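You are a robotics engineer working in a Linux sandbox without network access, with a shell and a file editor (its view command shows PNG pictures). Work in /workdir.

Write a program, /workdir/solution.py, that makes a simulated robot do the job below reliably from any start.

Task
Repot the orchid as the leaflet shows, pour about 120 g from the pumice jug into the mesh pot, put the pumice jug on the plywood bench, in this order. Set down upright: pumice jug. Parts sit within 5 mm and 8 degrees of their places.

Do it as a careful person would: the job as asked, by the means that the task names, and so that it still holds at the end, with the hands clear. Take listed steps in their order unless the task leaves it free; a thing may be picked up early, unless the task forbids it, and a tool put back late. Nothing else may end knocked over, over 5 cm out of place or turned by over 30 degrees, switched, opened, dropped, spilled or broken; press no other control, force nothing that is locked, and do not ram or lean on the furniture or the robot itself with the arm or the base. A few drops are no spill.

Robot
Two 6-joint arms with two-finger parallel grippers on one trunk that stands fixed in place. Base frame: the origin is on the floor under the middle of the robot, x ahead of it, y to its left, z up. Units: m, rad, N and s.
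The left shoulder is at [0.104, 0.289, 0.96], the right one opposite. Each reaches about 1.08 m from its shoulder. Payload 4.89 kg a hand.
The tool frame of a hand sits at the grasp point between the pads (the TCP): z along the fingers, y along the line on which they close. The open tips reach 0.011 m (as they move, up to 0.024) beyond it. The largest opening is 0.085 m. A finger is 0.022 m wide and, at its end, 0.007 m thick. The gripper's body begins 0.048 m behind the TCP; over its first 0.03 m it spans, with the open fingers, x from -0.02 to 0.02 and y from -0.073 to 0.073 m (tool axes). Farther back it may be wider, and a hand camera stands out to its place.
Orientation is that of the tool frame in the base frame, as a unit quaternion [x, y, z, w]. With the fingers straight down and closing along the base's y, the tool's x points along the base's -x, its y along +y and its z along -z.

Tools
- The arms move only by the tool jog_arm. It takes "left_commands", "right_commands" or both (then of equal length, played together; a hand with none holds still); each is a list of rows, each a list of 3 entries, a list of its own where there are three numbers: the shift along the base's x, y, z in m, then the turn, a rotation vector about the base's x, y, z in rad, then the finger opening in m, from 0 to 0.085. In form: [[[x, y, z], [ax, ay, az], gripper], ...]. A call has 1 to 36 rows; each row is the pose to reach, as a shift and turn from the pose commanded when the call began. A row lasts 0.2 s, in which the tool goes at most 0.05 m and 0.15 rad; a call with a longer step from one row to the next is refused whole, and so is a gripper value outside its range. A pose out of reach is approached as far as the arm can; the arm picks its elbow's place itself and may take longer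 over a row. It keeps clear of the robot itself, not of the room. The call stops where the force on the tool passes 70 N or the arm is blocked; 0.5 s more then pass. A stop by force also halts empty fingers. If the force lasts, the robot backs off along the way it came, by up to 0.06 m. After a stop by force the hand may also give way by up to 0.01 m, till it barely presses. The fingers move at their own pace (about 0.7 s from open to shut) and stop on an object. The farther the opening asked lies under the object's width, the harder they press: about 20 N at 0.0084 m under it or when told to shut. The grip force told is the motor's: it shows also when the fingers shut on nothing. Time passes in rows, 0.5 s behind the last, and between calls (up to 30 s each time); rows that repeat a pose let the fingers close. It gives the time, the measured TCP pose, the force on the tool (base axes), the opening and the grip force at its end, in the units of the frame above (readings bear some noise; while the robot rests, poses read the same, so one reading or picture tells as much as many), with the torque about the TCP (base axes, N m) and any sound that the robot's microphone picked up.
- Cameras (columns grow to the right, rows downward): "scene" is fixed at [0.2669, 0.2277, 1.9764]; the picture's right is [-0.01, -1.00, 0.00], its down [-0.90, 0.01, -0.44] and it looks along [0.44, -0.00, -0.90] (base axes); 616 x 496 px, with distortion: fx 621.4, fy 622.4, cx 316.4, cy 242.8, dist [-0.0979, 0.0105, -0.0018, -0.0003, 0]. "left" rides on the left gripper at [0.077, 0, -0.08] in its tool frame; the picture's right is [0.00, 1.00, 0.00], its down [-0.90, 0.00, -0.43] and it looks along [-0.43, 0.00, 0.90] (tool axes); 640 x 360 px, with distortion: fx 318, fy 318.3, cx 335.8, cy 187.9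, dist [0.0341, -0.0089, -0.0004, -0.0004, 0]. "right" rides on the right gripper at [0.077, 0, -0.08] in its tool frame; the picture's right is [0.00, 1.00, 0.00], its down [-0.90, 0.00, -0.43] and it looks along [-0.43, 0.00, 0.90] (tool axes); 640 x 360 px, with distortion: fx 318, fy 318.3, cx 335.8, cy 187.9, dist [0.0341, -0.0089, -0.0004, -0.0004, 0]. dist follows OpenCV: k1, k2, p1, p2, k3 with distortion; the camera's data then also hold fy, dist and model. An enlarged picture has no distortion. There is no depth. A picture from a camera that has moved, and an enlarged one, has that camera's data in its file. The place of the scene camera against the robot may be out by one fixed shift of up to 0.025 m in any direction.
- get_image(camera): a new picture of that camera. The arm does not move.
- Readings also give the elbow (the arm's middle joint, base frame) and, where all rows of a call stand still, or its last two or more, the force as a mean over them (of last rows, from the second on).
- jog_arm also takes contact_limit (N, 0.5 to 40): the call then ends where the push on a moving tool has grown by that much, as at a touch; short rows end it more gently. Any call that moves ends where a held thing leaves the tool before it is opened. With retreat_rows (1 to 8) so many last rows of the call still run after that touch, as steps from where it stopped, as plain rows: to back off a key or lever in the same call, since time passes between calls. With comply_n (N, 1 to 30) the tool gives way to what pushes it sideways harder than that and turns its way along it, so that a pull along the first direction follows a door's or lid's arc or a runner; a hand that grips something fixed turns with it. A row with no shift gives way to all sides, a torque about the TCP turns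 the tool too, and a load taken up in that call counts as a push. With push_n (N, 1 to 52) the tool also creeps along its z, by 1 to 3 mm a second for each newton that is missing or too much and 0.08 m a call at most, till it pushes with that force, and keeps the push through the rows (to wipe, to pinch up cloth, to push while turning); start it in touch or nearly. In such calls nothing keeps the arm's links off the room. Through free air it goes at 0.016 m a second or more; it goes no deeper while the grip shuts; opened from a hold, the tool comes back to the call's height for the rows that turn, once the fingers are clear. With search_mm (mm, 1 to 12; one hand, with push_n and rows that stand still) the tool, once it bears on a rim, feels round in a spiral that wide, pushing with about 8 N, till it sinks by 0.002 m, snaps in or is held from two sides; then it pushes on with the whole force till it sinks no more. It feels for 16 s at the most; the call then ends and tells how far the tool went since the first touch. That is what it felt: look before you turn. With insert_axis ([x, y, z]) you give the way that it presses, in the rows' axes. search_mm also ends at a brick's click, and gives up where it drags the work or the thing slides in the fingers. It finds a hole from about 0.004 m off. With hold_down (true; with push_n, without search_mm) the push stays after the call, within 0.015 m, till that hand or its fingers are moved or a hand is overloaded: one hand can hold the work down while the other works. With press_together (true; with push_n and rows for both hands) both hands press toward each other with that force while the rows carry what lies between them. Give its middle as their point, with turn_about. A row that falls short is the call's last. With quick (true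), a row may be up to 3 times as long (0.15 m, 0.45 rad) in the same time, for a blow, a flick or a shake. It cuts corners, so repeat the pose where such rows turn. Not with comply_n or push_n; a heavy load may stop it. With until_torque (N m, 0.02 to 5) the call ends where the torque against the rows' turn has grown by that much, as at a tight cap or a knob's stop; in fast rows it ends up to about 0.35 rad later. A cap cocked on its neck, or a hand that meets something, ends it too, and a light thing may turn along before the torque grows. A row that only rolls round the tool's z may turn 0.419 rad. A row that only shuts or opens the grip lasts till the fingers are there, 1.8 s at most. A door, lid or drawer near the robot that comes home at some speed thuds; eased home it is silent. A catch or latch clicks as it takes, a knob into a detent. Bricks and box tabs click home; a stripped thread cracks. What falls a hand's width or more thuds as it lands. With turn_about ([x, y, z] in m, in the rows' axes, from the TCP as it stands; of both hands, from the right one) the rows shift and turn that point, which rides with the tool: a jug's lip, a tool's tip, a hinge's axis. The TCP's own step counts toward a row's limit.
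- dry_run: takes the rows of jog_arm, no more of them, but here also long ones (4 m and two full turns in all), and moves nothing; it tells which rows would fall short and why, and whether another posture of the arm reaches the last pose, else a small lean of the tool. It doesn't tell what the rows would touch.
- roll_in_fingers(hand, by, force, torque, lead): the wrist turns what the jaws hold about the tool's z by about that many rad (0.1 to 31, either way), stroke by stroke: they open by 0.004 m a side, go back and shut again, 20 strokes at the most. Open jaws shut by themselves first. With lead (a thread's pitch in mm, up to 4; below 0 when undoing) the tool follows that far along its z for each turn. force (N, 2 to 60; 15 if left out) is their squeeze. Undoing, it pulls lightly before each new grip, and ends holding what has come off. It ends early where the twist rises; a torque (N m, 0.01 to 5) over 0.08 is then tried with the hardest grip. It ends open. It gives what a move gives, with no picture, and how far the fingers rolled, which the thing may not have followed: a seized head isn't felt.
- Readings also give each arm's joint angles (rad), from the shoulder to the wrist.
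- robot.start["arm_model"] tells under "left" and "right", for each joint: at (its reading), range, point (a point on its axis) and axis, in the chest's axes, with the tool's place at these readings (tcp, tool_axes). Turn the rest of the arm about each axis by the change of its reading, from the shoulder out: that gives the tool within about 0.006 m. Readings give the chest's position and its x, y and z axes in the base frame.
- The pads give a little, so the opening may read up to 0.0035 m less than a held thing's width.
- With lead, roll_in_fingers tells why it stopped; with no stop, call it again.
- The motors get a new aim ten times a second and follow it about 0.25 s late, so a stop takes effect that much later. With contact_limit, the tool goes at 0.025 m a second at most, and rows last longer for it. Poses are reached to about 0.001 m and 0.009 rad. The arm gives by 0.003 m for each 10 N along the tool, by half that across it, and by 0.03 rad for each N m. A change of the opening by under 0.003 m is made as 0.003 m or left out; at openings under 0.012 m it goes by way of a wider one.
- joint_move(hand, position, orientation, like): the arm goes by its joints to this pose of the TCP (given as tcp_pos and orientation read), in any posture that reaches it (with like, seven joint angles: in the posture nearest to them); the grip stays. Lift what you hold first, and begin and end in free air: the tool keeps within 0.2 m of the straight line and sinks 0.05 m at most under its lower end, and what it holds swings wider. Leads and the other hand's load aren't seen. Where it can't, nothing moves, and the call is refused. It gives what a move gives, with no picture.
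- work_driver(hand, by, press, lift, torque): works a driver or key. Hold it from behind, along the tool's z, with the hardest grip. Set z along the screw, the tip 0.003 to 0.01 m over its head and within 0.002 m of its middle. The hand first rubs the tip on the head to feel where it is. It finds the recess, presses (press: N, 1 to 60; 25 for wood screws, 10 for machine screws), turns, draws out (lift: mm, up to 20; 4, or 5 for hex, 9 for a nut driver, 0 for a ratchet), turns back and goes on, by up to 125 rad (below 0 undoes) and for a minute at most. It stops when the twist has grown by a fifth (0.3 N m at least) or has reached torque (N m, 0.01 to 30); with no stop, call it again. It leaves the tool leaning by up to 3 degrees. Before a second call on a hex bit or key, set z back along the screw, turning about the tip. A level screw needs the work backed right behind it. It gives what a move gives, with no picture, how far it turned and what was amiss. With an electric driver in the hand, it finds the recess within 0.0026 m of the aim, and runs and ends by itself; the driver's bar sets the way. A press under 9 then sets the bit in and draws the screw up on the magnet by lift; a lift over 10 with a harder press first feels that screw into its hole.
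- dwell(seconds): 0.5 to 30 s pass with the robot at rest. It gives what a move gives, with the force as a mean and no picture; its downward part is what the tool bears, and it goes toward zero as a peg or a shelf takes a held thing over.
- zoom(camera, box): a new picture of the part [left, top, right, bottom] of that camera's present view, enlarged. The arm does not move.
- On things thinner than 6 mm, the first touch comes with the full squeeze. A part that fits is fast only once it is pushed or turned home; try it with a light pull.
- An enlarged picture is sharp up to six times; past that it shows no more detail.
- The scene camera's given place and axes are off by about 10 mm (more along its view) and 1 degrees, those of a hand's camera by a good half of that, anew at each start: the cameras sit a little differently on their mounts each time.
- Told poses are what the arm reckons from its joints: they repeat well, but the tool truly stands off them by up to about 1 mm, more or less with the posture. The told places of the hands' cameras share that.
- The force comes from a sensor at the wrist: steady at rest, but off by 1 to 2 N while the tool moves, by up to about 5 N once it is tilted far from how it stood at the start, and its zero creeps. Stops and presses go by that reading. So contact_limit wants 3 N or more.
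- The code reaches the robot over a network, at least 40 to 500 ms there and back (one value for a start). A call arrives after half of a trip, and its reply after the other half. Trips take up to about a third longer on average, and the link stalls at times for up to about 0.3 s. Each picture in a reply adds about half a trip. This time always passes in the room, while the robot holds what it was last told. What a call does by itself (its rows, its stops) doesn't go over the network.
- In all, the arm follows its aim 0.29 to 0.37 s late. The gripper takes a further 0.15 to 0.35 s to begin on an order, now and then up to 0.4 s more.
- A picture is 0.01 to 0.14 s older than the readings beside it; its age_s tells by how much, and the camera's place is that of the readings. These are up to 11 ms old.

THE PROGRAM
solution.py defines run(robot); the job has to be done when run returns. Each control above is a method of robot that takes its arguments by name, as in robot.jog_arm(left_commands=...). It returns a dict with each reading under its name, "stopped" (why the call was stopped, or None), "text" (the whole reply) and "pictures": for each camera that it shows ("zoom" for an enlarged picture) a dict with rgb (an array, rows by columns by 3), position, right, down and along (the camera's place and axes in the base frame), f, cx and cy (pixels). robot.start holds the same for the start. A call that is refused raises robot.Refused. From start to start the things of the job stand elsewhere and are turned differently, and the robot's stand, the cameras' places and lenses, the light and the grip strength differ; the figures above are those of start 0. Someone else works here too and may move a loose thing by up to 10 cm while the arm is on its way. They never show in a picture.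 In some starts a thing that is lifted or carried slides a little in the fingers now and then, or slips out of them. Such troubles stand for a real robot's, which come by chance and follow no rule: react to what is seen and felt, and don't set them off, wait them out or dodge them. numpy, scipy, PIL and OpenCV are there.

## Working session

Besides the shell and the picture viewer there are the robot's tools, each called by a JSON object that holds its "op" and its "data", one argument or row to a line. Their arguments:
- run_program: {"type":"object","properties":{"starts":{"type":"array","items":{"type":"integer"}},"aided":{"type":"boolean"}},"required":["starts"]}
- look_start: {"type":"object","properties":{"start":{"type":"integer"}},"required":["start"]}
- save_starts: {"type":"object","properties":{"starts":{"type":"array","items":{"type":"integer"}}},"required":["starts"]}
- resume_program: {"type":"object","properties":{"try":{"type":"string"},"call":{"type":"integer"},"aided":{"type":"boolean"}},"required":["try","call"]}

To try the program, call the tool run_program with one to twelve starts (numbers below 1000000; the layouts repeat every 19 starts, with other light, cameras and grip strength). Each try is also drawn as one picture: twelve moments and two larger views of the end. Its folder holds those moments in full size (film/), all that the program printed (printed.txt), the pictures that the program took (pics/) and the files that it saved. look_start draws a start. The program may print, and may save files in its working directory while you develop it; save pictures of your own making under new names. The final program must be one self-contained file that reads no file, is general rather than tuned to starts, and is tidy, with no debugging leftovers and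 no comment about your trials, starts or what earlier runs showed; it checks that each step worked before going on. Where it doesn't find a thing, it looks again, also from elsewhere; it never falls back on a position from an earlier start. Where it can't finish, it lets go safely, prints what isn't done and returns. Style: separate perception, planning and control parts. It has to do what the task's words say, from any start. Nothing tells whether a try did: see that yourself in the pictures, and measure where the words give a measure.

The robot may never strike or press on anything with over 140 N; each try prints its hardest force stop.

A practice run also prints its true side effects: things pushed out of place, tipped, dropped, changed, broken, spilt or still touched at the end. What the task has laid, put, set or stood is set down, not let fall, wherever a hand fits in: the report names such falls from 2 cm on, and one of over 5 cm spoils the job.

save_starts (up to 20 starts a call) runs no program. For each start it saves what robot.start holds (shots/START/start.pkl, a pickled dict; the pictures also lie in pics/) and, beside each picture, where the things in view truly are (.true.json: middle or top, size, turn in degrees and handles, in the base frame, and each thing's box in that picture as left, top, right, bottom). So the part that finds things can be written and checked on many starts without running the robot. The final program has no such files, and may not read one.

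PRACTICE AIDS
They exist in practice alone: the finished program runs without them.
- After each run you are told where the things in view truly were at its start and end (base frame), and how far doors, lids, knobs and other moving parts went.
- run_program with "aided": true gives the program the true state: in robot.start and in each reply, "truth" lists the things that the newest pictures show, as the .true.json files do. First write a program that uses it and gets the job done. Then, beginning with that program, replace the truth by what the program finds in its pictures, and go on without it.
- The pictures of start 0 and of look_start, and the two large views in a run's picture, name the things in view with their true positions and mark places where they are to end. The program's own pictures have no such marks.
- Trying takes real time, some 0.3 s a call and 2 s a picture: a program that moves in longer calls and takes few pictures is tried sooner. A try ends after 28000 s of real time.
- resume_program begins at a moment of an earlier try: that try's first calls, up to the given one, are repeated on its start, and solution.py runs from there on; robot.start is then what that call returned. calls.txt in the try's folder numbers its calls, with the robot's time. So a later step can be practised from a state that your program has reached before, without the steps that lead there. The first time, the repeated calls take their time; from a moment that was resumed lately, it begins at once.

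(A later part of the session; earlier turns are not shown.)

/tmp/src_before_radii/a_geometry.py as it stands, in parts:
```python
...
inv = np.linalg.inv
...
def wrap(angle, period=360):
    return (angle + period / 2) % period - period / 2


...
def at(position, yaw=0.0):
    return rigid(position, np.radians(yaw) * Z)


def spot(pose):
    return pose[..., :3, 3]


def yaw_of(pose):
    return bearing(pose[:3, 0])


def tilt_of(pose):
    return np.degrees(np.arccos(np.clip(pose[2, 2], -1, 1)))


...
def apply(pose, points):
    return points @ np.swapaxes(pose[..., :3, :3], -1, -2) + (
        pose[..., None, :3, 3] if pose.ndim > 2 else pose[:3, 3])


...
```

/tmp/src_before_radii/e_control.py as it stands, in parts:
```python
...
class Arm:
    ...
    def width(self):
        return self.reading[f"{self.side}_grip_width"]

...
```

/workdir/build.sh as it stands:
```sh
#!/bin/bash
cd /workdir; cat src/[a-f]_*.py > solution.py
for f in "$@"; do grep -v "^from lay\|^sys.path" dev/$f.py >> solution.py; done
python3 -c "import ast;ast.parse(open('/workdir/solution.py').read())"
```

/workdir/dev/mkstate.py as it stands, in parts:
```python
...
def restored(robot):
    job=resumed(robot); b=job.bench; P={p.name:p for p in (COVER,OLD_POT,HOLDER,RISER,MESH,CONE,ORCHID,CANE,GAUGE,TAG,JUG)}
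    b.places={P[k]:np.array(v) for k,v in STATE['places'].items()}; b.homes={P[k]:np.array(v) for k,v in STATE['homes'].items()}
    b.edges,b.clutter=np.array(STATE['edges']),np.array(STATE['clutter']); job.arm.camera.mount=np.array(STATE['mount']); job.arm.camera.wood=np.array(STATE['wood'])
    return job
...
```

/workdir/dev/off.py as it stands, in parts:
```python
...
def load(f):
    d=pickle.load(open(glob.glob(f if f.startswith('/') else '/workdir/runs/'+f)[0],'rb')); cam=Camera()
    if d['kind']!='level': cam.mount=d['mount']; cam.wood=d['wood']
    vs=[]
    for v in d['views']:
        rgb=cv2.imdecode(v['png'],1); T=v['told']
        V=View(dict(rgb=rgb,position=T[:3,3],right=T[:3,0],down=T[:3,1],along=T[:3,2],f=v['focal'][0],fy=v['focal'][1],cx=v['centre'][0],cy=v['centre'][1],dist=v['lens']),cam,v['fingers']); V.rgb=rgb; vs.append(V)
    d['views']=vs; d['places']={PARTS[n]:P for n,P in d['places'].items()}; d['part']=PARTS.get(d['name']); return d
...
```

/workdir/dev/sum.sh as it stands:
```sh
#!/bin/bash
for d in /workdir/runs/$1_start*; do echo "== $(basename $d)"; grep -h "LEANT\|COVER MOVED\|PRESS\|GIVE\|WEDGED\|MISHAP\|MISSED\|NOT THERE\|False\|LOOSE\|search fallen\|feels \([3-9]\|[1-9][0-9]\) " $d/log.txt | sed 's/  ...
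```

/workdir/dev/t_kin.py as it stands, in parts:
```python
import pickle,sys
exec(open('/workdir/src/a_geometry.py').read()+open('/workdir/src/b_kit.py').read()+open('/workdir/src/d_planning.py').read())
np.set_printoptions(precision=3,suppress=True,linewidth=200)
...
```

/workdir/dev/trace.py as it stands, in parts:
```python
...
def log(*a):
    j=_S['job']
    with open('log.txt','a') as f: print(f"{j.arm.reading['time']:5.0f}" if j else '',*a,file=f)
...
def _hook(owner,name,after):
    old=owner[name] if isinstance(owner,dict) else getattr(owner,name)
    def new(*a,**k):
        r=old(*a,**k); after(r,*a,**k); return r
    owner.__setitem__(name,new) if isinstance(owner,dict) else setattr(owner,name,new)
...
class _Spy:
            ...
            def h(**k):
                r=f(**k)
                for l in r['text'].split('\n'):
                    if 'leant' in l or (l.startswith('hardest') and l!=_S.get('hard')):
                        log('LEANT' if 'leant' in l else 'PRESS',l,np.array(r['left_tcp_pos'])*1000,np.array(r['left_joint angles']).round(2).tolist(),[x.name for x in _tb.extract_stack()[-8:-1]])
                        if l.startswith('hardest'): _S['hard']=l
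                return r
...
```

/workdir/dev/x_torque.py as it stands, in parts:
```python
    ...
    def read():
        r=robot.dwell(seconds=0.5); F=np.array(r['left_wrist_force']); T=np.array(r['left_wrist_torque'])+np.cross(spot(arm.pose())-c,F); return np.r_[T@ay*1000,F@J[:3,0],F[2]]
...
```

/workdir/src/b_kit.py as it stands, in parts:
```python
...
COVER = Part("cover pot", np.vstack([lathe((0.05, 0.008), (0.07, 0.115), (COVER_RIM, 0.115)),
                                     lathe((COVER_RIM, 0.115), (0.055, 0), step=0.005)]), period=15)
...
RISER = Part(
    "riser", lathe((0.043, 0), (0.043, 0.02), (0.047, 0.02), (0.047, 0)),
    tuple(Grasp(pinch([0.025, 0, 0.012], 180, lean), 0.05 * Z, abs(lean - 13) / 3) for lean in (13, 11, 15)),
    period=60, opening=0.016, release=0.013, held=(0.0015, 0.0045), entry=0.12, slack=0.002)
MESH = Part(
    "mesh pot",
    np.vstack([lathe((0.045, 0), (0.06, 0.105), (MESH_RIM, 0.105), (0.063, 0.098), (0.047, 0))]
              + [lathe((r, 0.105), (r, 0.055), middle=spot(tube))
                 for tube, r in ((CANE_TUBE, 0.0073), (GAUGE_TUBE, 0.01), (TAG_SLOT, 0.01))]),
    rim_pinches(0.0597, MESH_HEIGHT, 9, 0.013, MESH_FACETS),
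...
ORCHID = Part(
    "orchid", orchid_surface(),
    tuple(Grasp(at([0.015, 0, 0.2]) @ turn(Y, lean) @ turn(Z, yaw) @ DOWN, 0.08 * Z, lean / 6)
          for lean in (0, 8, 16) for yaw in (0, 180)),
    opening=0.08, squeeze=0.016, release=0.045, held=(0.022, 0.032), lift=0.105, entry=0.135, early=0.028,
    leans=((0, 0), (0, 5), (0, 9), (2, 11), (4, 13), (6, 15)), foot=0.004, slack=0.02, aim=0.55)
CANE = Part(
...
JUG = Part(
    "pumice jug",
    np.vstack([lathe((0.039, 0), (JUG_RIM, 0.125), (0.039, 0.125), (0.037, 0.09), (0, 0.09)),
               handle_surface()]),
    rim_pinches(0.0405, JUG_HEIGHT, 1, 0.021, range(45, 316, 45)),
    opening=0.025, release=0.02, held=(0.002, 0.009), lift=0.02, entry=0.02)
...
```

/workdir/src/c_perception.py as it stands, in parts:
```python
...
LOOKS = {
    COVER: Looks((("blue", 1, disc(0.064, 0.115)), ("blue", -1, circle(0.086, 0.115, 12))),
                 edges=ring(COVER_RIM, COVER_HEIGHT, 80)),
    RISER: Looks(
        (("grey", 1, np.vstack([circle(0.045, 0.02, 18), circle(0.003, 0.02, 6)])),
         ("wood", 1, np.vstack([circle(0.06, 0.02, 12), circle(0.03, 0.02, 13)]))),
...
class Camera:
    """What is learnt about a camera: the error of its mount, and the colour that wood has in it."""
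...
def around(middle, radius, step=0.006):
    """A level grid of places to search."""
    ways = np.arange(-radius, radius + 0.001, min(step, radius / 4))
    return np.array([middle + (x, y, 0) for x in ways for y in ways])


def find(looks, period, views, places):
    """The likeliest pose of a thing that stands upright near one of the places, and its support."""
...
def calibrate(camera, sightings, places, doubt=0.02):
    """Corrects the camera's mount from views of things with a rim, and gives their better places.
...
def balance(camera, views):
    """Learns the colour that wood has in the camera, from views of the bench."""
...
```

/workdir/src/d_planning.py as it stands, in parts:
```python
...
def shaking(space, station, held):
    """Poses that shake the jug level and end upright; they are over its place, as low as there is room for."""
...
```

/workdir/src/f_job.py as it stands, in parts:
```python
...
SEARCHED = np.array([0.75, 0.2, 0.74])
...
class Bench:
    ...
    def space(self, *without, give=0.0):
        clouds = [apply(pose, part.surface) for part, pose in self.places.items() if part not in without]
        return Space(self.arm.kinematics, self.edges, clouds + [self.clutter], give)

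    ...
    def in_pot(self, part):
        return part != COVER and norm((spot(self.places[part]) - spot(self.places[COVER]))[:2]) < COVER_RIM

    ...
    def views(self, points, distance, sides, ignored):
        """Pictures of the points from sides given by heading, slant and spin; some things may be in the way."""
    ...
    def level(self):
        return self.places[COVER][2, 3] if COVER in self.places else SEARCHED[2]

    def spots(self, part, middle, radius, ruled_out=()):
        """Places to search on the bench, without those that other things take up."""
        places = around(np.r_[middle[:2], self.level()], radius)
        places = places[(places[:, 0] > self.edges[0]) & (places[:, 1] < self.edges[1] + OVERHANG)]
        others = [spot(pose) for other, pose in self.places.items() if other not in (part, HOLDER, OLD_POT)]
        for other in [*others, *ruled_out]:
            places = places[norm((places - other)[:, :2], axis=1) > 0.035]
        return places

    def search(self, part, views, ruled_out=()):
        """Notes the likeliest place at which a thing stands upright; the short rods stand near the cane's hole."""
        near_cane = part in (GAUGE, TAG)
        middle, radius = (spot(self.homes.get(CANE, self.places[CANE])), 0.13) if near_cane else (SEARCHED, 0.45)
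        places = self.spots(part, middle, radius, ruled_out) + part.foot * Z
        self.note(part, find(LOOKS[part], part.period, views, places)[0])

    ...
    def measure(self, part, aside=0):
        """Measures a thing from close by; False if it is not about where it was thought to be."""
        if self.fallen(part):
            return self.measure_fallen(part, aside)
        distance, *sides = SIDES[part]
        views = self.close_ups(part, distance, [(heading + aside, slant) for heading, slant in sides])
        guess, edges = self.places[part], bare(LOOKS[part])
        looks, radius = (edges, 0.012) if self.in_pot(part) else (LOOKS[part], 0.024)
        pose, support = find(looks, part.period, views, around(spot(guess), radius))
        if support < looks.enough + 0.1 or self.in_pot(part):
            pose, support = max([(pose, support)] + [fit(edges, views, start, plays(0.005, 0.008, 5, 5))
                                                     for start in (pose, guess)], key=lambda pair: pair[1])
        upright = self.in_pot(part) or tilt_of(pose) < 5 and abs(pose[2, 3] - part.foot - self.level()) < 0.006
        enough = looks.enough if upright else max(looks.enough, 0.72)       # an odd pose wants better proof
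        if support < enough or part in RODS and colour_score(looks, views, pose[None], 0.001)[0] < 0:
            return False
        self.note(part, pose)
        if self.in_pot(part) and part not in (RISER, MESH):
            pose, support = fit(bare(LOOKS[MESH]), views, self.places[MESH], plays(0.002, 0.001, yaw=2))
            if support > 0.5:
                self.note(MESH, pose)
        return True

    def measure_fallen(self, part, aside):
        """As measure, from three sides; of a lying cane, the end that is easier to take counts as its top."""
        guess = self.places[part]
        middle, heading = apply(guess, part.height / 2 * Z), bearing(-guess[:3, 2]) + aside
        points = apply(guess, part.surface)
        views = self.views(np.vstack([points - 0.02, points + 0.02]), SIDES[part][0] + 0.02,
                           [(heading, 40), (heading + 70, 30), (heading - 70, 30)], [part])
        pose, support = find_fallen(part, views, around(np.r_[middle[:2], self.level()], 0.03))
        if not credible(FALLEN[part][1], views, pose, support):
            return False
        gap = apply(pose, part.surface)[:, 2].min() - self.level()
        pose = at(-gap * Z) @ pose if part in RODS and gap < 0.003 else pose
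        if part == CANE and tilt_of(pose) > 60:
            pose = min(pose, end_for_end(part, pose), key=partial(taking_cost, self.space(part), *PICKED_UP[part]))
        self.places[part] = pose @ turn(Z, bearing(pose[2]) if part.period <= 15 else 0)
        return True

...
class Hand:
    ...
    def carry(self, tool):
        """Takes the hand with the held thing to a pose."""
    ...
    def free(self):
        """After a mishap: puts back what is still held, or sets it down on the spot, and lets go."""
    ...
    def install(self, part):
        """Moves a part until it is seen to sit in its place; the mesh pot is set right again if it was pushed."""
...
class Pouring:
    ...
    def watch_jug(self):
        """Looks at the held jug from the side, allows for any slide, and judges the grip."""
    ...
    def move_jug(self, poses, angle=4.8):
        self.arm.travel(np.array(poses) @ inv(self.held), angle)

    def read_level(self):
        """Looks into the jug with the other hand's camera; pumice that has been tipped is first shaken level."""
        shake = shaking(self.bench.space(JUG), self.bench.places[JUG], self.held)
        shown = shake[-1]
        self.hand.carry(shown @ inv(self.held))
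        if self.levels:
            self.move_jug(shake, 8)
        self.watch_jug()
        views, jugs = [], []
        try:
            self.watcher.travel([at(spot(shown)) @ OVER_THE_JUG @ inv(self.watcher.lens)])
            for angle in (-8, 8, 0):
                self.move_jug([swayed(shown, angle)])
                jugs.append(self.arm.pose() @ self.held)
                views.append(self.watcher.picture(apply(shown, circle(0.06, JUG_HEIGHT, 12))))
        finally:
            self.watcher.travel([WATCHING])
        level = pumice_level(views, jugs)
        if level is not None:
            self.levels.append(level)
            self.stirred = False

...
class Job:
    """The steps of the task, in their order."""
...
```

View /workdir/runs/086_start292/film.png

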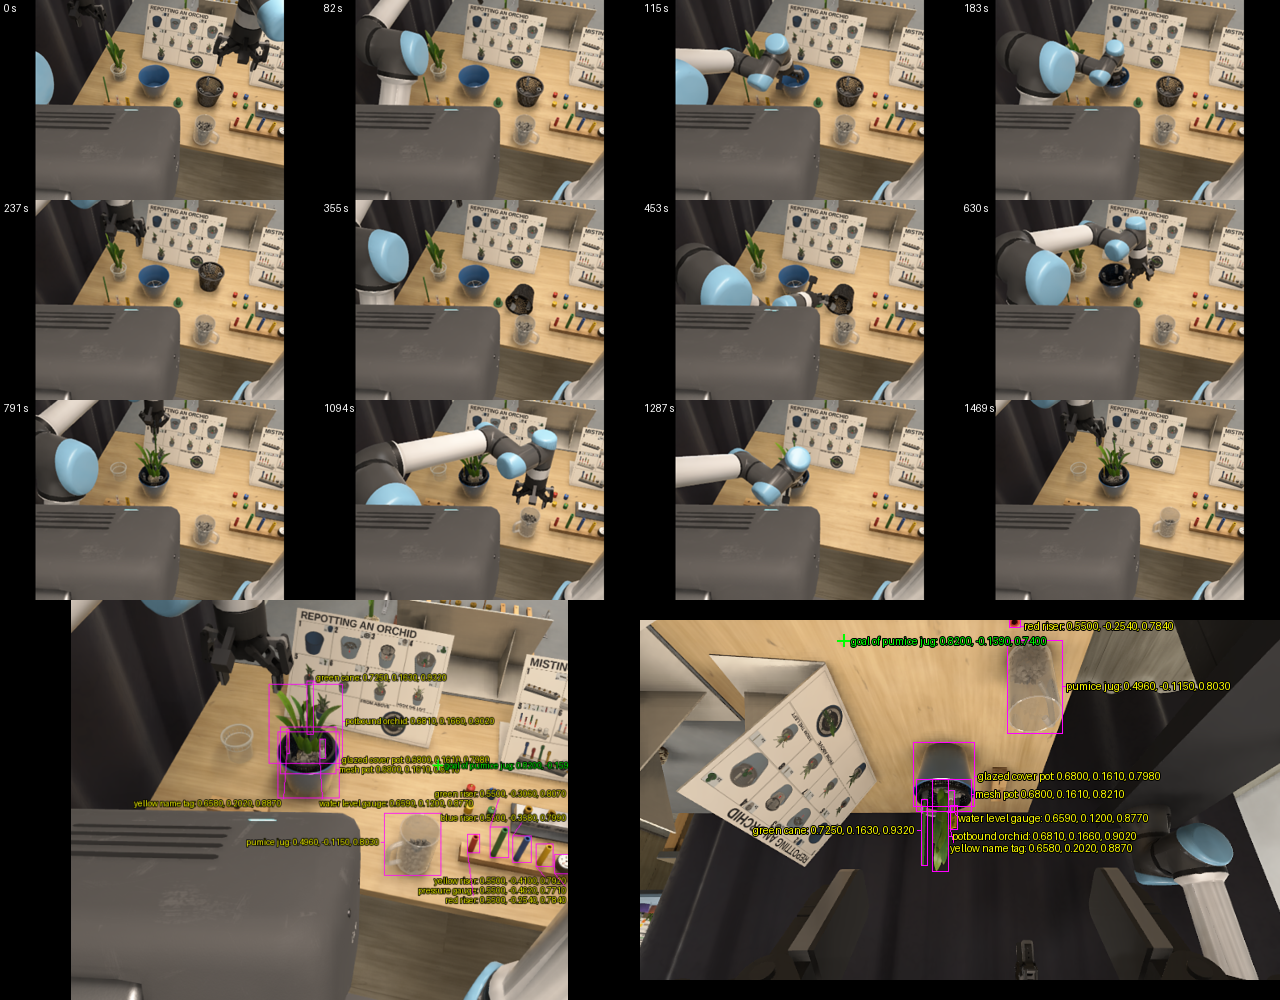

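```bash
cd /workdir; python3 - <<'E'
p='src/f_job.py'; s=open(p).read()
old=s[s.index('        upright = self.in_pot(part) or'):s.index('        enough = looks.enough if')]
new='''        upright = self.in_pot(part) or tilt_of(pose) < 5 and abs(self.gap(part, pose) - part.foot) < 0.009
'''
s=s.replace(old,new)
old='''        gap = apply(pose, part.surface)[:, 2].min() - self.level()
'''
assert old in s; s=s.replace(old,'''        gap = self.gap(part, pose)
''')
old='''    def spots(self, part, middle'''
s=s.replace(old,'''    def gap(self, part, pose):
        """How far over the bench a thing's lowest point is."""
        return apply(pose, part.surface)[:, 2].min() - self.level()

'''+old)
old=s[s.index('    def read_level(self):'):s.index('        views, jugs = [], []')]
new='''    def show_jug(self):
        """Carries the jug to where there is room to shake it as it now sits in the hand, and gives that shake."""
        shake = shaking(self.bench.space(JUG), self.bench.places[JUG], self.held)
        self.hand.carry(shake[-1] @ inv(self.held))
        return shake

    def read_level(self):
        """Looks into the jug with the other hand's camera; pumice that has been tipped is first shaken level."""
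        shake = self.show_jug()
        if self.levels:
            self.move_jug(shake, 8)
        self.watch_jug()
        shown = self.show_jug()[-1]
'''
s=s.replace(old,new); open(p,'w').write(s)
p='src/b_kit.py'; s=open(p).read()
old="(6, 15)), foot=0.004, slack"
assert old in s; s=s.replace(old,"(6, 15)), slack"); open(p,'w').write(s)
E
./build.sh trace; cd dev; cat off.py | head -50
```

```text
import sys,glob,pickle,os,time
os.environ['OMP_NUM_THREADS']='1'
src=''.join(open(f).read() for f in sorted(glob.glob('/workdir/src/[a-f]_*.py')))
import types
mod=types.ModuleType('sol'); sys.modules['sol']=mod; exec(compile(src,'sol','exec'),mod.__dict__); mod.log=lambda *a:None
globals().update({k:v for k,v in mod.__dict__.items() if not k.startswith('__')})
np.set_printoptions(precision=1,suppress=True,linewidth=200)
PARTS={p.name:p for p in (COVER,OLD_POT,HOLDER,RISER,MESH,CONE,ORCHID,CANE,GAUGE,TAG,JUG)}
def load(f):
    d=pickle.load(open(glob.glob(f if f.startswith('/') else '/workdir/runs/'+f)[0],'rb')); cam=Camera()
    if d['kind']!='level': cam.mount=d['mount']; cam.wood=d['wood']
    vs=[]
    for v in d['views']:
        rgb=cv2.imdecode(v['png'],1); T=v['told']
        V=View(dict(rgb=rgb,position=T[:3,3],right=T[:3,0],down=T[:3,1],along=T[:3,2],f=v['focal'][0],fy=v['focal'][1],cx=v['centre'][0],cy=v['centre'][1],dist=v['lens']),cam,v['fingers']); V.rgb=rgb; vs.append(V)
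    d['views']=vs; d['places']={PARTS[n]:P for n,P in d['places'].items()}; d['part']=PARTS.get(d['name']); return d
def draw(view,items,k=1):
    im=cv2.resize(view.rgb[...,::-1],None,fx=k,fy=k,interpolation=cv2.INTER_CUBIC).copy()
    for looks,P,col in items:
        for x,y in view.project(outline(looks,P[None],view)[0][:,0]): cv2.circle(im,(int((x+.5)*k),int((y+.5)*k)),1,col,-1)
    return im
def fmt(P): return f"[{P[0,3]*1000:.1f} {P[1,3]*1000:.1f} {P[2,3]*1000:.1f}] yaw {yaw_of(P):.1f} tilt {tilt_of(P):.1f}"
```

```bash
cd /workdir/dev; cat > t_foot.py <<'E'
from t_up import *
import re
runs_=sorted(glob.glob('/workdir/runs/08[356]_start*'))[int(sys.argv[1])::2]
for r in runs_:
    d=load(r+'/d001*'); views=d['views']; cam=views[0].camera; cam.mount=np.eye(4); cam.wood=Camera().wood
    b=Job(Rb).bench; balance(cam,views)
    for parts in ((COVER,),(RISER,MESH)):
        for p in parts: b.search(p,views)
        b.places=calibrate(cam,list(product(b.places,views)),b.places)
    L=load(sorted(glob.glob(r+'/*look_orchid*'))[0]); T=L['places'][ORCHID]; shift=spot(L['places'][COVER])-spot(b.places[COVER]); out=[]
    for foot in (0.004,0):
        P,su=find(LOOKS[ORCHID],360,views,b.spots(ORCHID,SEARCHED,0.45)+foot*Z)
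        P=at(shift)@P
        Q,s2=find(LOOKS[ORCHID],360,L['views'],around(spot(P),0.024))
        out.append(f'{(spot(P)-spot(T))*1000} {wrap(yaw_of(P)-yaw_of(T)):.0f} su {su:.2f} -> {s2:.2f} z {Q[2,3]*1000:.1f}')
    print(r[-3:],' | '.join(out),flush=True)
E
python3 t_foot.py 0 > /tmp/f0 2>&1 & python3 t_foot.py 1 > /tmp/f1 2>&1; wait; cat /tmp/f0 /tmp/f1
```

```text
267 [2.4 7.9 2.6] -0 su 0.49 -> 0.82 z 740.8 | [ 2.4  4.3 -0.7] -0 su 0.60 -> 0.87 z 740.2
284 [-4.1  0.3  2.2] 0 su 0.55 -> 0.64 z 740.2 | [-1.4 -0.  -0.3] -1 su 0.53 -> 0.70 z 739.3
291 [0.  1.1 2.5] -0 su 0.59 -> 0.69 z 741.3 | [-2.1 -1.3  0.1] -1 su 0.54 -> 0.72 z 740.9
270 [ 0.9 -0.9  2.3] -0 su 0.63 -> 0.81 z 740.3 | [1.8 1.4 0.5] -0 su 0.67 -> 0.81 z 739.9
276 [-4.7  0.9  3.9] 0 su 0.49 -> 0.57 z 740.8 | [-4.  -1.7  2.1] -0 su 0.45 -> 0.65 z 739.8
278 [-2.9  1.3  1.9] 0 su 0.70 -> 0.79 z 740.0 | [-1.1  1.4  0.3] 0 su 0.73 -> 0.84 z 739.7
280 [-0.3  0.6  2.1] 1 su 0.67 -> 0.80 z 740.7 | [-0.7 -0.6  0. ] 0 su 0.71 -> 0.82 z 740.3
282 [2.6 6.6 2.5] 0 su 0.48 -> 0.76 z 740.4 | [0.8 3.  0.1] 0 su 0.55 -> 0.77 z 740.0
286 [1.7 7.6 1.6] -0 su 0.45 -> 0.77 z 740.9 | [ 2.5  7.2 -1.5] -0 su 0.49 -> 0.79 z 740.3
288 [-1.6  2.3  3.1] 0 su 0.45 -> 0.58 z 741.0 | [-0.6  0.5  0.8] -0 su 0.48 -> 0.62 z 739.9
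290 [-4.1  0.6  2.6] 0 su 0.45 -> 0.64 z 741.0 | [-2.1 -2.4 -0.7] -0 su 0.44 -> 0.65 z 739.9
269 [-1.6 -1.8  1.6] -0 su 0.51 -> 0.69 z 741.2 | [-0.1 -1.2 -0.1] -0 su 0.58 -> 0.72 z 740.8
285 [-1.5  0.4  2.5] 0 su 0.63 -> 0.80 z 738.8 | [-1.1 -1.   0.5] 0 su 0.67 -> 0.82 z 738.4
293 [-1.   1.6  1.3] 0 su 0.53 -> 0.70 z 741.1 | [ 0.4 -0.6 -0.7] -0 su 0.56 -> 0.70 z 740.5
272 [-1.5  1.6  3. ] 0 su 0.50 -> 0.62 z 742.2 | [-1.5  0.1  0.7] -0 su 0.52 -> 0.63 z 741.3
277 [1.2 3.2 1.4] 0 su 0.46 -> 0.77 z 740.8 | [ 0.7  2.9 -0.7] 0 su 0.53 -> 0.76 z 740.5
279 [-1.7  4.   1.8] 1 su 0.53 -> 0.66 z 740.5 | [ 1.9  3.4 -0.7] -0 su 0.55 -> 0.69 z 739.7
281 [-0.1  2.1  2.3] 0 su 0.64 -> 0.75 z 741.0 | [ 0.4 -0.  -0.2] -0 su 0.62 -> 0.83 z 740.4
283 [2.  3.  2.1] -0 su 0.57 -> 0.76 z 740.5 | [ 0.6  0.4 -0. ] -0 su 0.62 -> 0.78 z 740.1
287 [-1.4  2.4  2.2] -0 su 0.41 -> 0.71 z 740.8 | [-0.7 -1.8 -1. ] -1 su 0.42 -> 0.74 z 740.1
289 [1.1 0.8 2.5] -1 su 0.46 -> 0.68 z 740.7 | [ 4.7  8.5 -0.5] -0 su 0.48 -> 0.74 z 740.1
292 [-1.9  2.8  2.5] 0 su 0.41 -> 0.71 z 740.4 | [-0.4  0.7 -0.1] -0 su 0.41 -> 0.76 z 740.0
```

{"op": "run_program", "data": {
  "starts": [282,292,294,295,296,297,298,299]
}}

```text
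start 282: the program ran to its end; ended at 1095 s after 366 calls; force stops 0; side effects: none; picture: runs/087_start282/film.png
truly, at the start (base frame, m): pot riser middle [0.596, 0.01, 0.75], turned -8.0 degrees; mesh pot middle [0.764, -0.059, 0.793], turned 92.0 degrees; air cone middle [0.559, 0.143, 0.764], turned 42.0 degrees; potbound orchid middle [0.73, 0.391, 0.869], turned -119.0 degrees; green cane middle [0.588, 0.349, 0.846], turned -90.0 degrees; water level gauge middle [0.585, 0.301, 0.791], turned -90.0 degrees; yellow name tag middle [0.586, 0.251, 0.791], turned -90.0 degrees; pumice jug middle [0.57, -0.152, 0.803], turned -130.0 degrees; plywood bench top [0.81, -0.179, 0.74], turned -90.0 degrees; green riser middle [0.6, -0.306, 0.807], turned -90.0 degrees; red riser middle [0.6, -0.254, 0.784], turned -90.0 degrees; blue riser middle [0.6, -0.358, 0.799], turned -90.0 degrees; yellow mist nozzle middle [0.73, -0.244, 0.755], turned -90.0 degrees; yellow riser middle [0.6, -0.41, 0.792], turned -90.0 degrees
truly, at the end (base frame, m): mesh pot middle [0.728, 0.161, 0.821], turned -89.0 degrees; potbound orchid middle [0.73, 0.165, 0.902], turned -90.0 degrees; green cane middle [0.776, 0.162, 0.932], turned -86.0 degrees; water level gauge middle [0.708, 0.12, 0.877], turned -90.0 degrees; yellow name tag middle [0.705, 0.203, 0.887], turned -151.0 degrees; pumice jug middle [0.544, -0.088, 0.803], turned 133.0 degrees; plywood bench top [0.81, -0.179, 0.74], turned -90.0 degrees; blue riser middle [0.6, -0.358, 0.799], turned -90.0 degrees; yellow riser middle [0.6, -0.41, 0.792], turned -90.0 degrees; green riser middle [0.6, -0.306, 0.807], turned -90.0 degrees; pressure gauge middle [0.6, -0.462, 0.771], turned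 -90.0 degrees; red riser middle [0.6, -0.254, 0.784], turned -90.0 degrees
While placing the riser: the riser is not in the hand.
Done; about 115 g were poured.

start 292: the program ran to its end; ended at 938 s after 311 calls; force stops 0; side effects: none; picture: runs/087_start292/film.png
truly, at the start (base frame, m): pot riser middle [0.528, 0.074, 0.75], turned -95.0 degrees; mesh pot middle [0.685, -0.109, 0.793], turned -75.0 degrees; air cone middle [0.626, 0.027, 0.764], turned -89.0 degrees; potbound orchid middle [0.733, 0.372, 0.869], turned -122.0 degrees; green cane middle [0.538, 0.349, 0.846], turned -90.0 degrees; water level gauge middle [0.535, 0.301, 0.791], turned -90.0 degrees; yellow name tag middle [0.536, 0.251, 0.791], turned -90.0 degrees; pumice jug middle [0.454, -0.132, 0.803], turned -119.0 degrees; plywood bench top [0.76, -0.179, 0.74], turned -90.0 degrees; outgrown clear pot middle [0.731, 0.368, 0.776], turned -122.0 degrees; glazed cover pot middle [0.68, 0.161, 0.798], turned -90.0 degrees
truly, at the end (base frame, m): mesh pot middle [0.68, 0.161, 0.821], turned -90.0 degrees; potbound orchid middle [0.682, 0.167, 0.902], turned -90.0 degrees; green cane middle [0.728, 0.159, 0.932], turned -96.0 degrees; water level gauge middle [0.659, 0.12, 0.877], turned -89.0 degrees; yellow name tag middle [0.657, 0.202, 0.887], turned -152.0 degrees; pumice jug middle [0.498, -0.118, 0.803], turned 128.0 degrees; plywood bench top [0.76, -0.179, 0.74], turned -90.0 degrees; blue riser middle [0.55, -0.358, 0.799], turned -90.0 degrees; yellow riser middle [0.55, -0.41, 0.792], turned -90.0 degrees; green riser middle [0.55, -0.306, 0.807], turned -90.0 degrees; pressure gauge middle [0.55, -0.462, 0.771], turned -90.0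 degrees; red riser middle [0.55, -0.254, 0.784], turned -90.0 degrees; glazed cover pot middle [0.68, 0.161, 0.798], turned -90.0 degrees
Done; about 117 g were poured.

start 294: the program ran to its end; ended at 1231 s after 399 calls; force stops 0; side effects: none; picture: runs/087_start294/film.png
truly, at the start (base frame, m): pot riser middle [0.504, 0.096, 0.75], turned -126.0 degrees; mesh pot middle [0.7, -0.133, 0.793], turned 71.0 degrees; air cone middle [0.461, 0.234, 0.764], turned 88.0 degrees; potbound orchid middle [0.724, 0.372, 0.869], turned -97.0 degrees; green cane middle [0.538, 0.349, 0.846], turned -90.0 degrees; water level gauge middle [0.535, 0.301, 0.791], turned -90.0 degrees; yellow name tag middle [0.536, 0.251, 0.791], turned -90.0 degrees; pumice jug middle [0.511, -0.156, 0.803], turned 167.0 degrees; plywood bench top [0.76, -0.179, 0.74], turned -90.0 degrees; glazed cover pot middle [0.68, 0.161, 0.798], turned -90.0 degrees; green riser middle [0.55, -0.306, 0.807], turned -90.0 degrees; red riser middle [0.55, -0.254, 0.784], turned -90.0 degrees; outgrown clear pot middle [0.724, 0.368, 0.776], turned -97.0 degrees
truly, at the end (base frame, m): mesh pot middle [0.679, 0.161, 0.821], turned -90.0 degrees; potbound orchid middle [0.683, 0.165, 0.902], turned -90.0 degrees; green cane middle [0.728, 0.16, 0.932], turned -90.0 degrees; water level gauge middle [0.658, 0.121, 0.877], turned -78.0 degrees; yellow name tag middle [0.657, 0.202, 0.887], turned -152.0 degrees; pumice jug middle [0.495, -0.114, 0.803], turned 128.0 degrees; plywood bench top [0.76, -0.179, 0.74], turned -90.0 degrees; red riser middle [0.55, -0.254, 0.784], turned -90.0 degrees; glazed cover pot middle [0.68, 0.161, 0.798], turned -90.0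 degrees
Done; about 121 g were poured.

start 295: the program ran to its end; ended at 1203 s after 365 calls; force stops 0; side effects: none; picture: runs/087_start295/film.png
truly, at the start (base frame, m): pot riser middle [0.616, 0.078, 0.75], turned -89.0 degrees; mesh pot middle [0.823, 0.034, 0.793], turned 90.0 degrees; air cone middle [0.548, 0.403, 0.764], turned -74.0 degrees; potbound orchid middle [0.716, 0.42, 0.869], turned -73.0 degrees; green cane middle [0.638, 0.399, 0.846], turned -90.0 degrees; water level gauge middle [0.635, 0.351, 0.791], turned -90.0 degrees; yellow name tag middle [0.636, 0.301, 0.791], turned -90.0 degrees; pumice jug middle [0.627, -0.059, 0.803], turned 73.0 degrees; plywood bench top [0.86, -0.129, 0.74], turned -90.0 degrees; outgrown clear pot middle [0.717, 0.416, 0.776], turned -73.0 degrees; glazed cover pot middle [0.78, 0.211, 0.798], turned -90.0 degrees; red riser middle [0.65, -0.204, 0.784], turned -90.0 degrees; green riser middle [0.65, -0.256, 0.807], turned -90.0 degrees; blue riser middle [0.65, -0.308, 0.799], turned -90.0 degrees
truly, at the end (base frame, m): mesh pot middle [0.782, 0.211, 0.821], turned -90.0 degrees; potbound orchid middle [0.784, 0.213, 0.902], turned -90.0 degrees; green cane middle [0.833, 0.212, 0.932], turned -82.0 degrees; water level gauge middle [0.761, 0.17, 0.877], turned -90.0 degrees; yellow name tag middle [0.76, 0.255, 0.887], turned -152.0 degrees; pumice jug middle [0.59, -0.096, 0.803], turned 134.0 degrees; plywood bench top [0.86, -0.129, 0.74], turned -90.0 degrees; green riser middle [0.65, -0.256, 0.807], turned -90.0 degrees
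While placing the riser: the arm did not get through (stopped in row 6 (left hand): the held thing left the tool; the commanded pose is now the measured one).
Done; about 120 g were poured.

start 296: the program ran to its end; ended at 1127 s after 351 calls; force stops 0; side effects: none; picture: runs/087_start296/film.png
truly, at the start (base frame, m): pot riser middle [0.649, -0.005, 0.75], turned 52.0 degrees; mesh pot middle [0.802, 0.0, 0.793], turned -4.0 degrees; air cone middle [0.617, 0.156, 0.764], turned 55.0 degrees; potbound orchid middle [0.736, 0.392, 0.869], turned -122.0 degrees; green cane middle [0.638, 0.349, 0.846], turned -90.0 degrees; water level gauge middle [0.635, 0.301, 0.791], turned -90.0 degrees; yellow name tag middle [0.636, 0.251, 0.791], turned -90.0 degrees; pumice jug middle [0.618, -0.142, 0.803], turned 177.0 degrees; plywood bench top [0.86, -0.179, 0.74], turned -90.0 degrees; green riser middle [0.65, -0.306, 0.807], turned -90.0 degrees; red riser middle [0.65, -0.254, 0.784], turned -90.0 degrees; blue riser middle [0.65, -0.358, 0.799], turned -90.0 degrees; glazed cover pot middle [0.78, 0.161, 0.798], turned -90.0 degrees; outgrown clear pot middle [0.734, 0.389, 0.776], turned -122.0 degrees; yellow riser middle [0.65, -0.41, 0.792], turned -90.0 degrees; yellow mist nozzle middle [0.78, -0.244, 0.755], turned -90.0 degrees
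truly, at the end (base frame, m): mesh pot middle [0.781, 0.162, 0.821], turned -90.0 degrees; potbound orchid middle [0.782, 0.166, 0.902], turned -89.0 degrees; green cane middle [0.829, 0.162, 0.932], turned -94.0 degrees; water level gauge middle [0.761, 0.121, 0.877], turned -90.0 degrees; yellow name tag middle [0.76, 0.203, 0.887], turned -152.0 degrees; pumice jug middle [0.612, -0.092, 0.803], turned 157.0 degrees; plywood bench top [0.86, -0.179, 0.74], turned -90.0 degrees; blue riser middle [0.65, -0.358, 0.799], turned -90.0 degrees; yellow riser middle [0.65, -0.41, 0.792], turned -90.0 degrees; green riser middle [0.65, -0.306, 0.807], turned -90.0 degrees; pressure gauge middle [0.65, -0.462, 0.771], turned -90.0 degrees; red riser middle [0.65, -0.254, 0.784], turned -90.0 degrees
Done; about 120 g were poured.

start 297: the program ran to its end; ended at 1099 s after 322 calls; force stops 0; side effects: none; picture: runs/087_start297/film.png
truly, at the start (base frame, m): pot riser middle [0.701, 0.029, 0.75], turned -34.0 degrees; mesh pot middle [0.856, -0.013, 0.793], turned -172.0 degrees; air cone middle [0.791, 0.28, 0.764], turned 96.0 degrees; potbound orchid middle [0.964, 0.358, 0.869], turned -88.0 degrees; green cane middle [0.738, 0.349, 0.846], turned -90.0 degrees; water level gauge middle [0.735, 0.301, 0.791], turned -90.0 degrees; yellow name tag middle [0.736, 0.251, 0.791], turned -90.0 degrees; pumice jug middle [0.722, -0.144, 0.803], turned -85.0 degrees; plywood bench top [0.96, -0.179, 0.74], turned -90.0 degrees; red riser middle [0.75, -0.254, 0.784], turned -90.0 degrees; green riser middle [0.75, -0.306, 0.807], turned -90.0 degrees
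truly, at the end (base frame, m): mesh pot middle [0.881, 0.161, 0.821], turned -90.0 degrees; potbound orchid middle [0.882, 0.163, 0.902], turned -92.0 degrees; green cane middle [0.926, 0.163, 0.932], turned -110.0 degrees; water level gauge middle [0.859, 0.121, 0.877], turned -92.0 degrees; yellow name tag middle [0.859, 0.202, 0.887], turned -152.0 degrees; pumice jug middle [0.685, -0.151, 0.803], turned 157.0 degrees; plywood bench top [0.96, -0.179, 0.74], turned -90.0 degrees; blue riser middle [0.75, -0.358, 0.799], turned -90.0 degrees; green riser middle [0.75, -0.306, 0.807], turned -90.0 degrees
Done; about 118 g were poured.

start 298: the program ran to its end; ended at 1001 s after 315 calls; force stops 0; side effects: none; picture: runs/087_start298/film.png
truly, at the start (base frame, m): pot riser middle [0.585, 0.079, 0.75], turned -85.0 degrees; mesh pot middle [0.805, -0.102, 0.793], turned 19.0 degrees; air cone middle [0.659, 0.185, 0.764], turned -51.0 degrees; potbound orchid middle [0.836, 0.354, 0.869], turned -75.0 degrees; green cane middle [0.638, 0.349, 0.846], turned -90.0 degrees; water level gauge middle [0.635, 0.301, 0.791], turned -90.0 degrees; yellow name tag middle [0.636, 0.251, 0.791], turned -90.0 degrees; pumice jug middle [0.617, -0.147, 0.803], turned -13.0 degrees; plywood bench top [0.86, -0.179, 0.74], turned -90.0 degrees
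truly, at the end (base frame, m): mesh pot middle [0.779, 0.16, 0.821], turned -91.0 degrees; potbound orchid middle [0.782, 0.163, 0.902], turned -90.0 degrees; green cane middle [0.826, 0.159, 0.932], turned -97.0 degrees; water level gauge middle [0.758, 0.12, 0.877], turned -91.0 degrees; yellow name tag middle [0.758, 0.202, 0.887], turned -153.0 degrees; pumice jug middle [0.592, -0.088, 0.803], turned 135.0 degrees; plywood bench top [0.86, -0.179, 0.74], turned -90.0 degrees; blue riser middle [0.65, -0.358, 0.799], turned -90.0 degrees; green riser middle [0.65, -0.306, 0.807], turned -90.0 degrees; red riser middle [0.65, -0.254, 0.784], turned -90.0 degrees
Done; about 117 g were poured.

start 299: the program ran to its end; ended at 1053 s after 343 calls; force stops 0; side effects: none; picture: runs/087_start299/film.png
truly, at the start (base frame, m): pot riser middle [0.668, 0.067, 0.75], turned -65.0 degrees; mesh pot middle [0.88, 0.016, 0.793], turned -90.0 degrees; air cone middle [0.666, 0.181, 0.764], turned 46.0 degrees; potbound orchid middle [0.846, 0.405, 0.869], turned -87.0 degrees; green cane middle [0.688, 0.398, 0.846], turned -90.0 degrees; water level gauge middle [0.685, 0.351, 0.791], turned -90.0 degrees; yellow name tag middle [0.686, 0.301, 0.791], turned -90.0 degrees; pumice jug middle [0.688, -0.08, 0.803], turned 88.0 degrees; plywood bench top [0.91, -0.129, 0.74], turned -90.0 degrees
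truly, at the end (base frame, m): mesh pot middle [0.829, 0.211, 0.821], turned -90.0 degrees; potbound orchid middle [0.831, 0.215, 0.902], turned -89.0 degrees; green cane middle [0.876, 0.21, 0.932], turned -97.0 degrees; water level gauge middle [0.808, 0.17, 0.877], turned -91.0 degrees; yellow name tag middle [0.806, 0.255, 0.887], turned -152.0 degrees; pumice jug middle [0.625, -0.104, 0.803], turned 158.0 degrees; plywood bench top [0.91, -0.129, 0.74], turned -90.0 degrees; blue riser middle [0.7, -0.308, 0.799], turned -90.0 degrees; green riser middle [0.7, -0.256, 0.807], turned -90.0 degrees
Done; about 119 g were poured.
```

```bash
cd /workdir; dev/sum.sh 087 7; python3 dev/t_meshstat.py >/dev/null; grep -h "look mesh pot.*SEAT" runs/08[67]*/log.txt | awk -F'SEAT' '{print $2}' | tr '\n' ';'
```

```text
== 087_start282
 176 MISHAP the riser is not in the hand w 0.0 [589.0 28.7 801.6] yaw 112.3 tilt 167.0 stopped in row 7 (left hand): the held
 426 look orchid [728.5 158.5 772.9] yaw -94.9 tilt 0.2 su 0.80 0.82 0.82 0.63 SEAT [2. 0.5 1.3] -5.2 0.65 False
0.0 T9 81.8 T4 101.1 T2 108.3 T1 111.4 T1 115.4 
== 087_start292
 380 look orchid [680.9 158.3 773.0] yaw -92.6 tilt 0.3 su 0.78 0.78 0.77 0.62 SEAT [2.6 0.9 1. ] -3.4 0.58 False
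0.0 T7 98.1 T2 113.7 T1 116.8 
== 087_start294
 657 jug slid [12.7 1. ] swing 9.6 su 0.61 tilt 9.6 LOOSE
 1062 jug slid [7.3 8. ] swing -5.6 su 0.63 tilt 62.9 LOOSE
0.0 T9 85.6 T4 105.9 T2 111.6 T1 113.6 T1 T1 121.0 
== 087_start295
 187 MISHAP the arm did not get through (stopped in row 6 (left hand): the held thing left the tool; the commanded pose is no
 991 jug slid [7.2 8.3] swing -0.2 su 0.64 tilt 3.7 LOOSE
0.0 T9 79.0 T4 102.7 T2 107.9 T2 114.1 T1 120.0 
== 087_start296
0.0 T8 100.9 T2 103.1 T2 111.6 T1 107.5 T2 108.7 T1 120.1 
== 087_start297
0.0 T9 78.3 T4 100.7 T2 114.5 T1 118.2 
== 087_start298
0.0 T8 85.9 T4 111.3 T1 111.4 T1 116.5 
== 087_start299
0.0 T9 74.9 T5 95.2 T3 105.4 T2 109.3 T1 119.3 
 [-0.5 -1.  -0.8] 0.2 0.3 True; [ 0.2 -0.3 -0.1] 0.2 0.11 True; [ 0.3  0.6 -0.5] 0.8 0.29 True; [-1.   0.6 -0.3] 0.4 0.31 True; [ 0.3  0.2 -0.9] 1.0 0.35 True; [ 0.9 -1.1  0.6] -0.2 0.33 True; [-0.6  0.2  0.1] -0.0 0.13 True; [ 0.   0.  -0.5] 0.2 0.13 True; [-0.7 -0.5 -0.7] 0.5 0.31 True; [ 0.4 -0.1 -0.4] 0.9 0.26 True; [-0.1  0.5 -0.5] 0.2 0.17 True; [ 2.2 -0.  -0.5] 0.4 0.51 True; [ 1.1  0.  -0.9] 0.1 0.31 True; [-0.3 -0.3  0.1] 0.3 0.14 True; [-0.4 -1.  -0.6] -0.0 0.25 True; [-0.6 -0.4 -1. ] 0.2 0.29 True;
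```

```bash
cd /workdir; ls runs/086_start282/*orchid* | head -4; awk '$2>350 && $2<372' runs/086_start282/calls.txt; python3 dev/mkstate.py '086_start282/*near_orchid*'; cat > dev/x_orc.py <<'E'
def run(robot):
    job=restored(_Spy(robot)); b,h=job.bench,job.hand
    h.install(ORCHID)
E
./build.sh trace resume state x_orc
```

```text
runs/086_start282/d020_look_orchid.pkl
runs/086_start282/d021_near_orchid.pkl
runs/086_start282/d022_look_orchid.pkl
runs/086_start282/d023_look_orchid.pkl
110 350.6 s jog_arm
111 352.8 s jog_arm
112 354.9 s jog_arm
113 359.0 s jog_arm
114 367.0 s jog_arm
115 368.6 s jog_arm
116 370.1 s jog_arm
117 370.2 s zoom
```

{"op": "resume_program", "data": {
  "try": "086_start282",
  "call": 114
}}

```text
start 282: the program crashed; ended at 468 s after 34 calls; force stops 0; side effects: none; picture: runs/088_start282/film.png
truly, at the start (base frame, m): pot riser middle [0.596, 0.01, 0.75], turned -8.0 degrees; mesh pot middle [0.764, -0.059, 0.793], turned 92.0 degrees; air cone middle [0.559, 0.143, 0.764], turned 42.0 degrees; potbound orchid middle [0.73, 0.391, 0.869], turned -119.0 degrees; green cane middle [0.588, 0.349, 0.846], turned -90.0 degrees; water level gauge middle [0.585, 0.301, 0.791], turned -90.0 degrees; yellow name tag middle [0.586, 0.251, 0.791], turned -90.0 degrees; pumice jug middle [0.57, -0.152, 0.803], turned -130.0 degrees; plywood bench top [0.81, -0.179, 0.74], turned -90.0 degrees; green riser middle [0.6, -0.306, 0.807], turned -90.0 degrees; red riser middle [0.6, -0.254, 0.784], turned -90.0 degrees; blue riser middle [0.6, -0.358, 0.799], turned -90.0 degrees; yellow mist nozzle middle [0.73, -0.244, 0.755], turned -90.0 degrees; yellow riser middle [0.6, -0.41, 0.792], turned -90.0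 degrees
truly, at the end (base frame, m): pot riser middle [0.729, 0.161, 0.758], turned -30.0 degrees; mesh pot middle [0.729, 0.16, 0.821], turned -90.0 degrees; air cone middle [0.728, 0.16, 0.796], turned 40.0 degrees; potbound orchid middle [0.694, 0.258, 0.865], turned -168.0 degrees; green cane middle [0.588, 0.349, 0.846], turned -90.0 degrees; water level gauge middle [0.585, 0.301, 0.791], turned -90.0 degrees; yellow name tag middle [0.586, 0.251, 0.791], turned -90.0 degrees; pumice jug middle [0.57, -0.152, 0.803], turned -130.0 degrees; plywood bench top [0.81, -0.179, 0.74], turned -90.0 degrees; glazed cover pot middle [0.73, 0.161, 0.798], turned -90.0 degrees; outgrown clear pot middle [0.728, 0.388, 0.776], turned -119.0 degrees; leaflet middle [0.992, 0.237, 0.873], turned -94.0 degrees; blue riser middle [0.6, -0.358, 0.799], turned -90.0 degrees; yellow riser middle [0.6, -0.41, 0.792], turned -90.0 degrees; green riser middle [0.6, -0.306, 0.807], turned -90.0 degrees; pressure gauge middle [0.6, -0.462, 0.771], turned -90.0 degrees
Traceback (most recent call last):
  File "solution.py", line 2061, in run
    h.install(ORCHID)
    ~~~~~~~~~^^^^^^^^
  File "solution.py", line 1737, in install
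    self.take(part, partial(self.offers, part))
    ~~~~~~~~~^^^^^^^^^^^^^^^^^^^^^^^^^^^^^^^^^^
  File "solution.py", line 1919, in new
    r=old(*a,**k); after(r,*a,**k); return r
  File "solution.py", line 1642, in take
    raise Failed(f"the {part.name} is not in the hand")
<run_path>.Failed: the orchid is not in the hand
```

```bash
cd /workdir; cut -c1-170 runs/088_start282/log.txt; tail -8 runs/088_start282/calls.txt
```

```text
  378 MISSED orchid [726.7 387.0 740.4] yaw -118.6 tilt 0.1 su 0.41 0.30 0.26
  391 MISSED orchid [726.7 387.0 740.4] yaw -118.6 tilt 0.1 su 0.36 0.39 0.17
  430 search orchid [718.1 281.1 737.6] yaw -150.2 tilt 0.2 su 0.49
  449 look orchid [717.2 280.5 736.3] yaw -150.3 tilt 0.2 su 0.68
141 443.5 s zoom
142 449.3 s jog_arm
143 449.3 s zoom
144 458.4 s jog_arm
145 458.4 s zoom
146 463.2 s jog_arm
147 465.3 s jog_arm
148 468.0 s jog_arm
```

View /workdir/runs/088_start282/film.png

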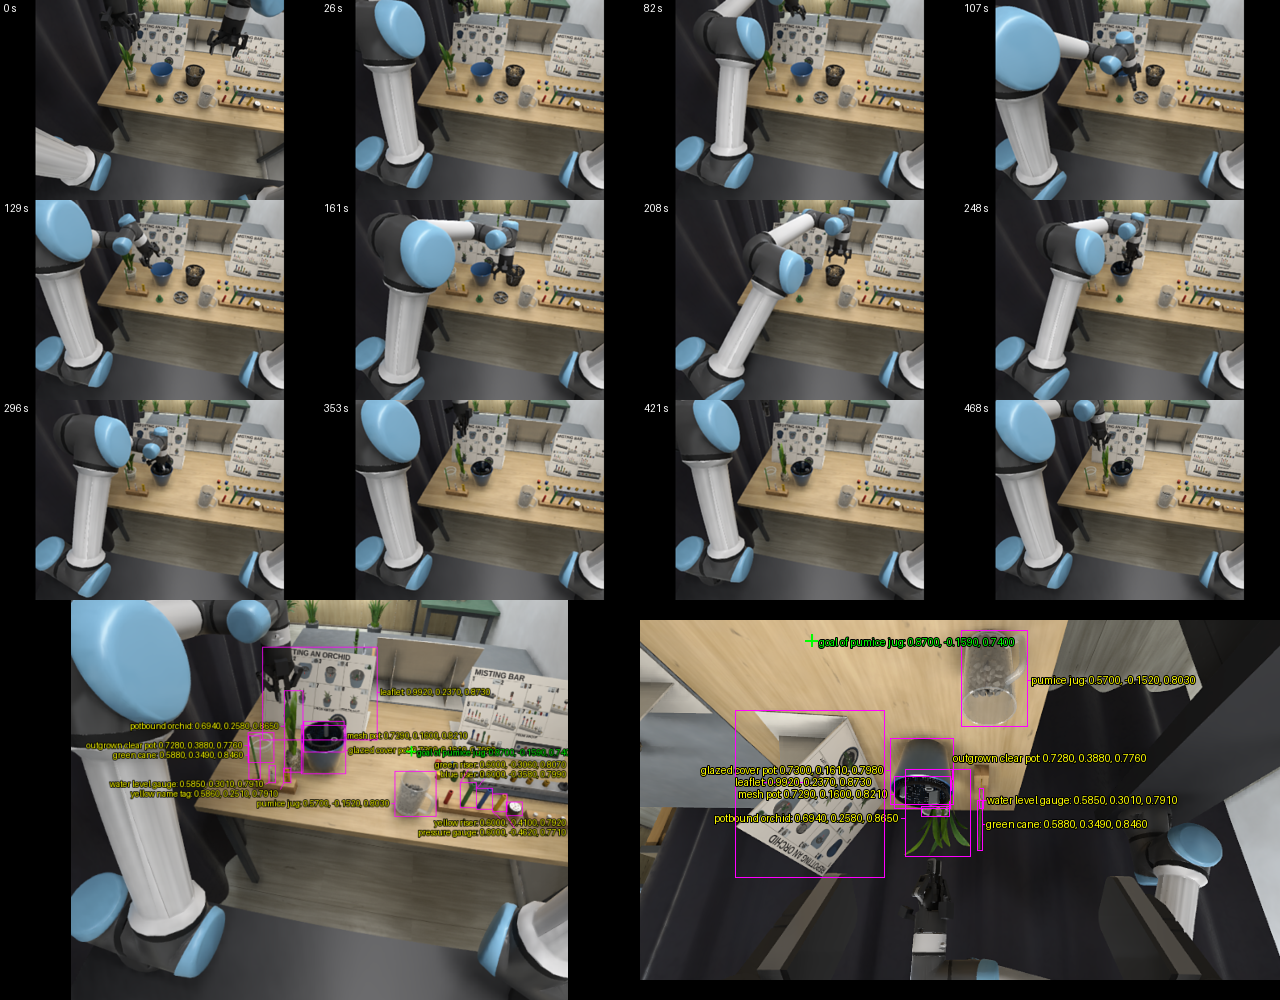

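```bash
cd /workdir; cat > dev/x_orc.py <<'E'
def run(robot):
    job=restored(_Spy(robot)); b,h=job.bench,job.hand
    _hook(Arm,'grip',lambda r,a,o:log('   grip',o,a.width(),a.reading['left_finger_force'],a.reading['left_wrist_force']))
    for k in range(4):
        try: h.install(ORCHID); break
        except Failed as e:
            print(e); h.free()
E
./build.sh trace resume state x_orc
```

```text
(no output)
```

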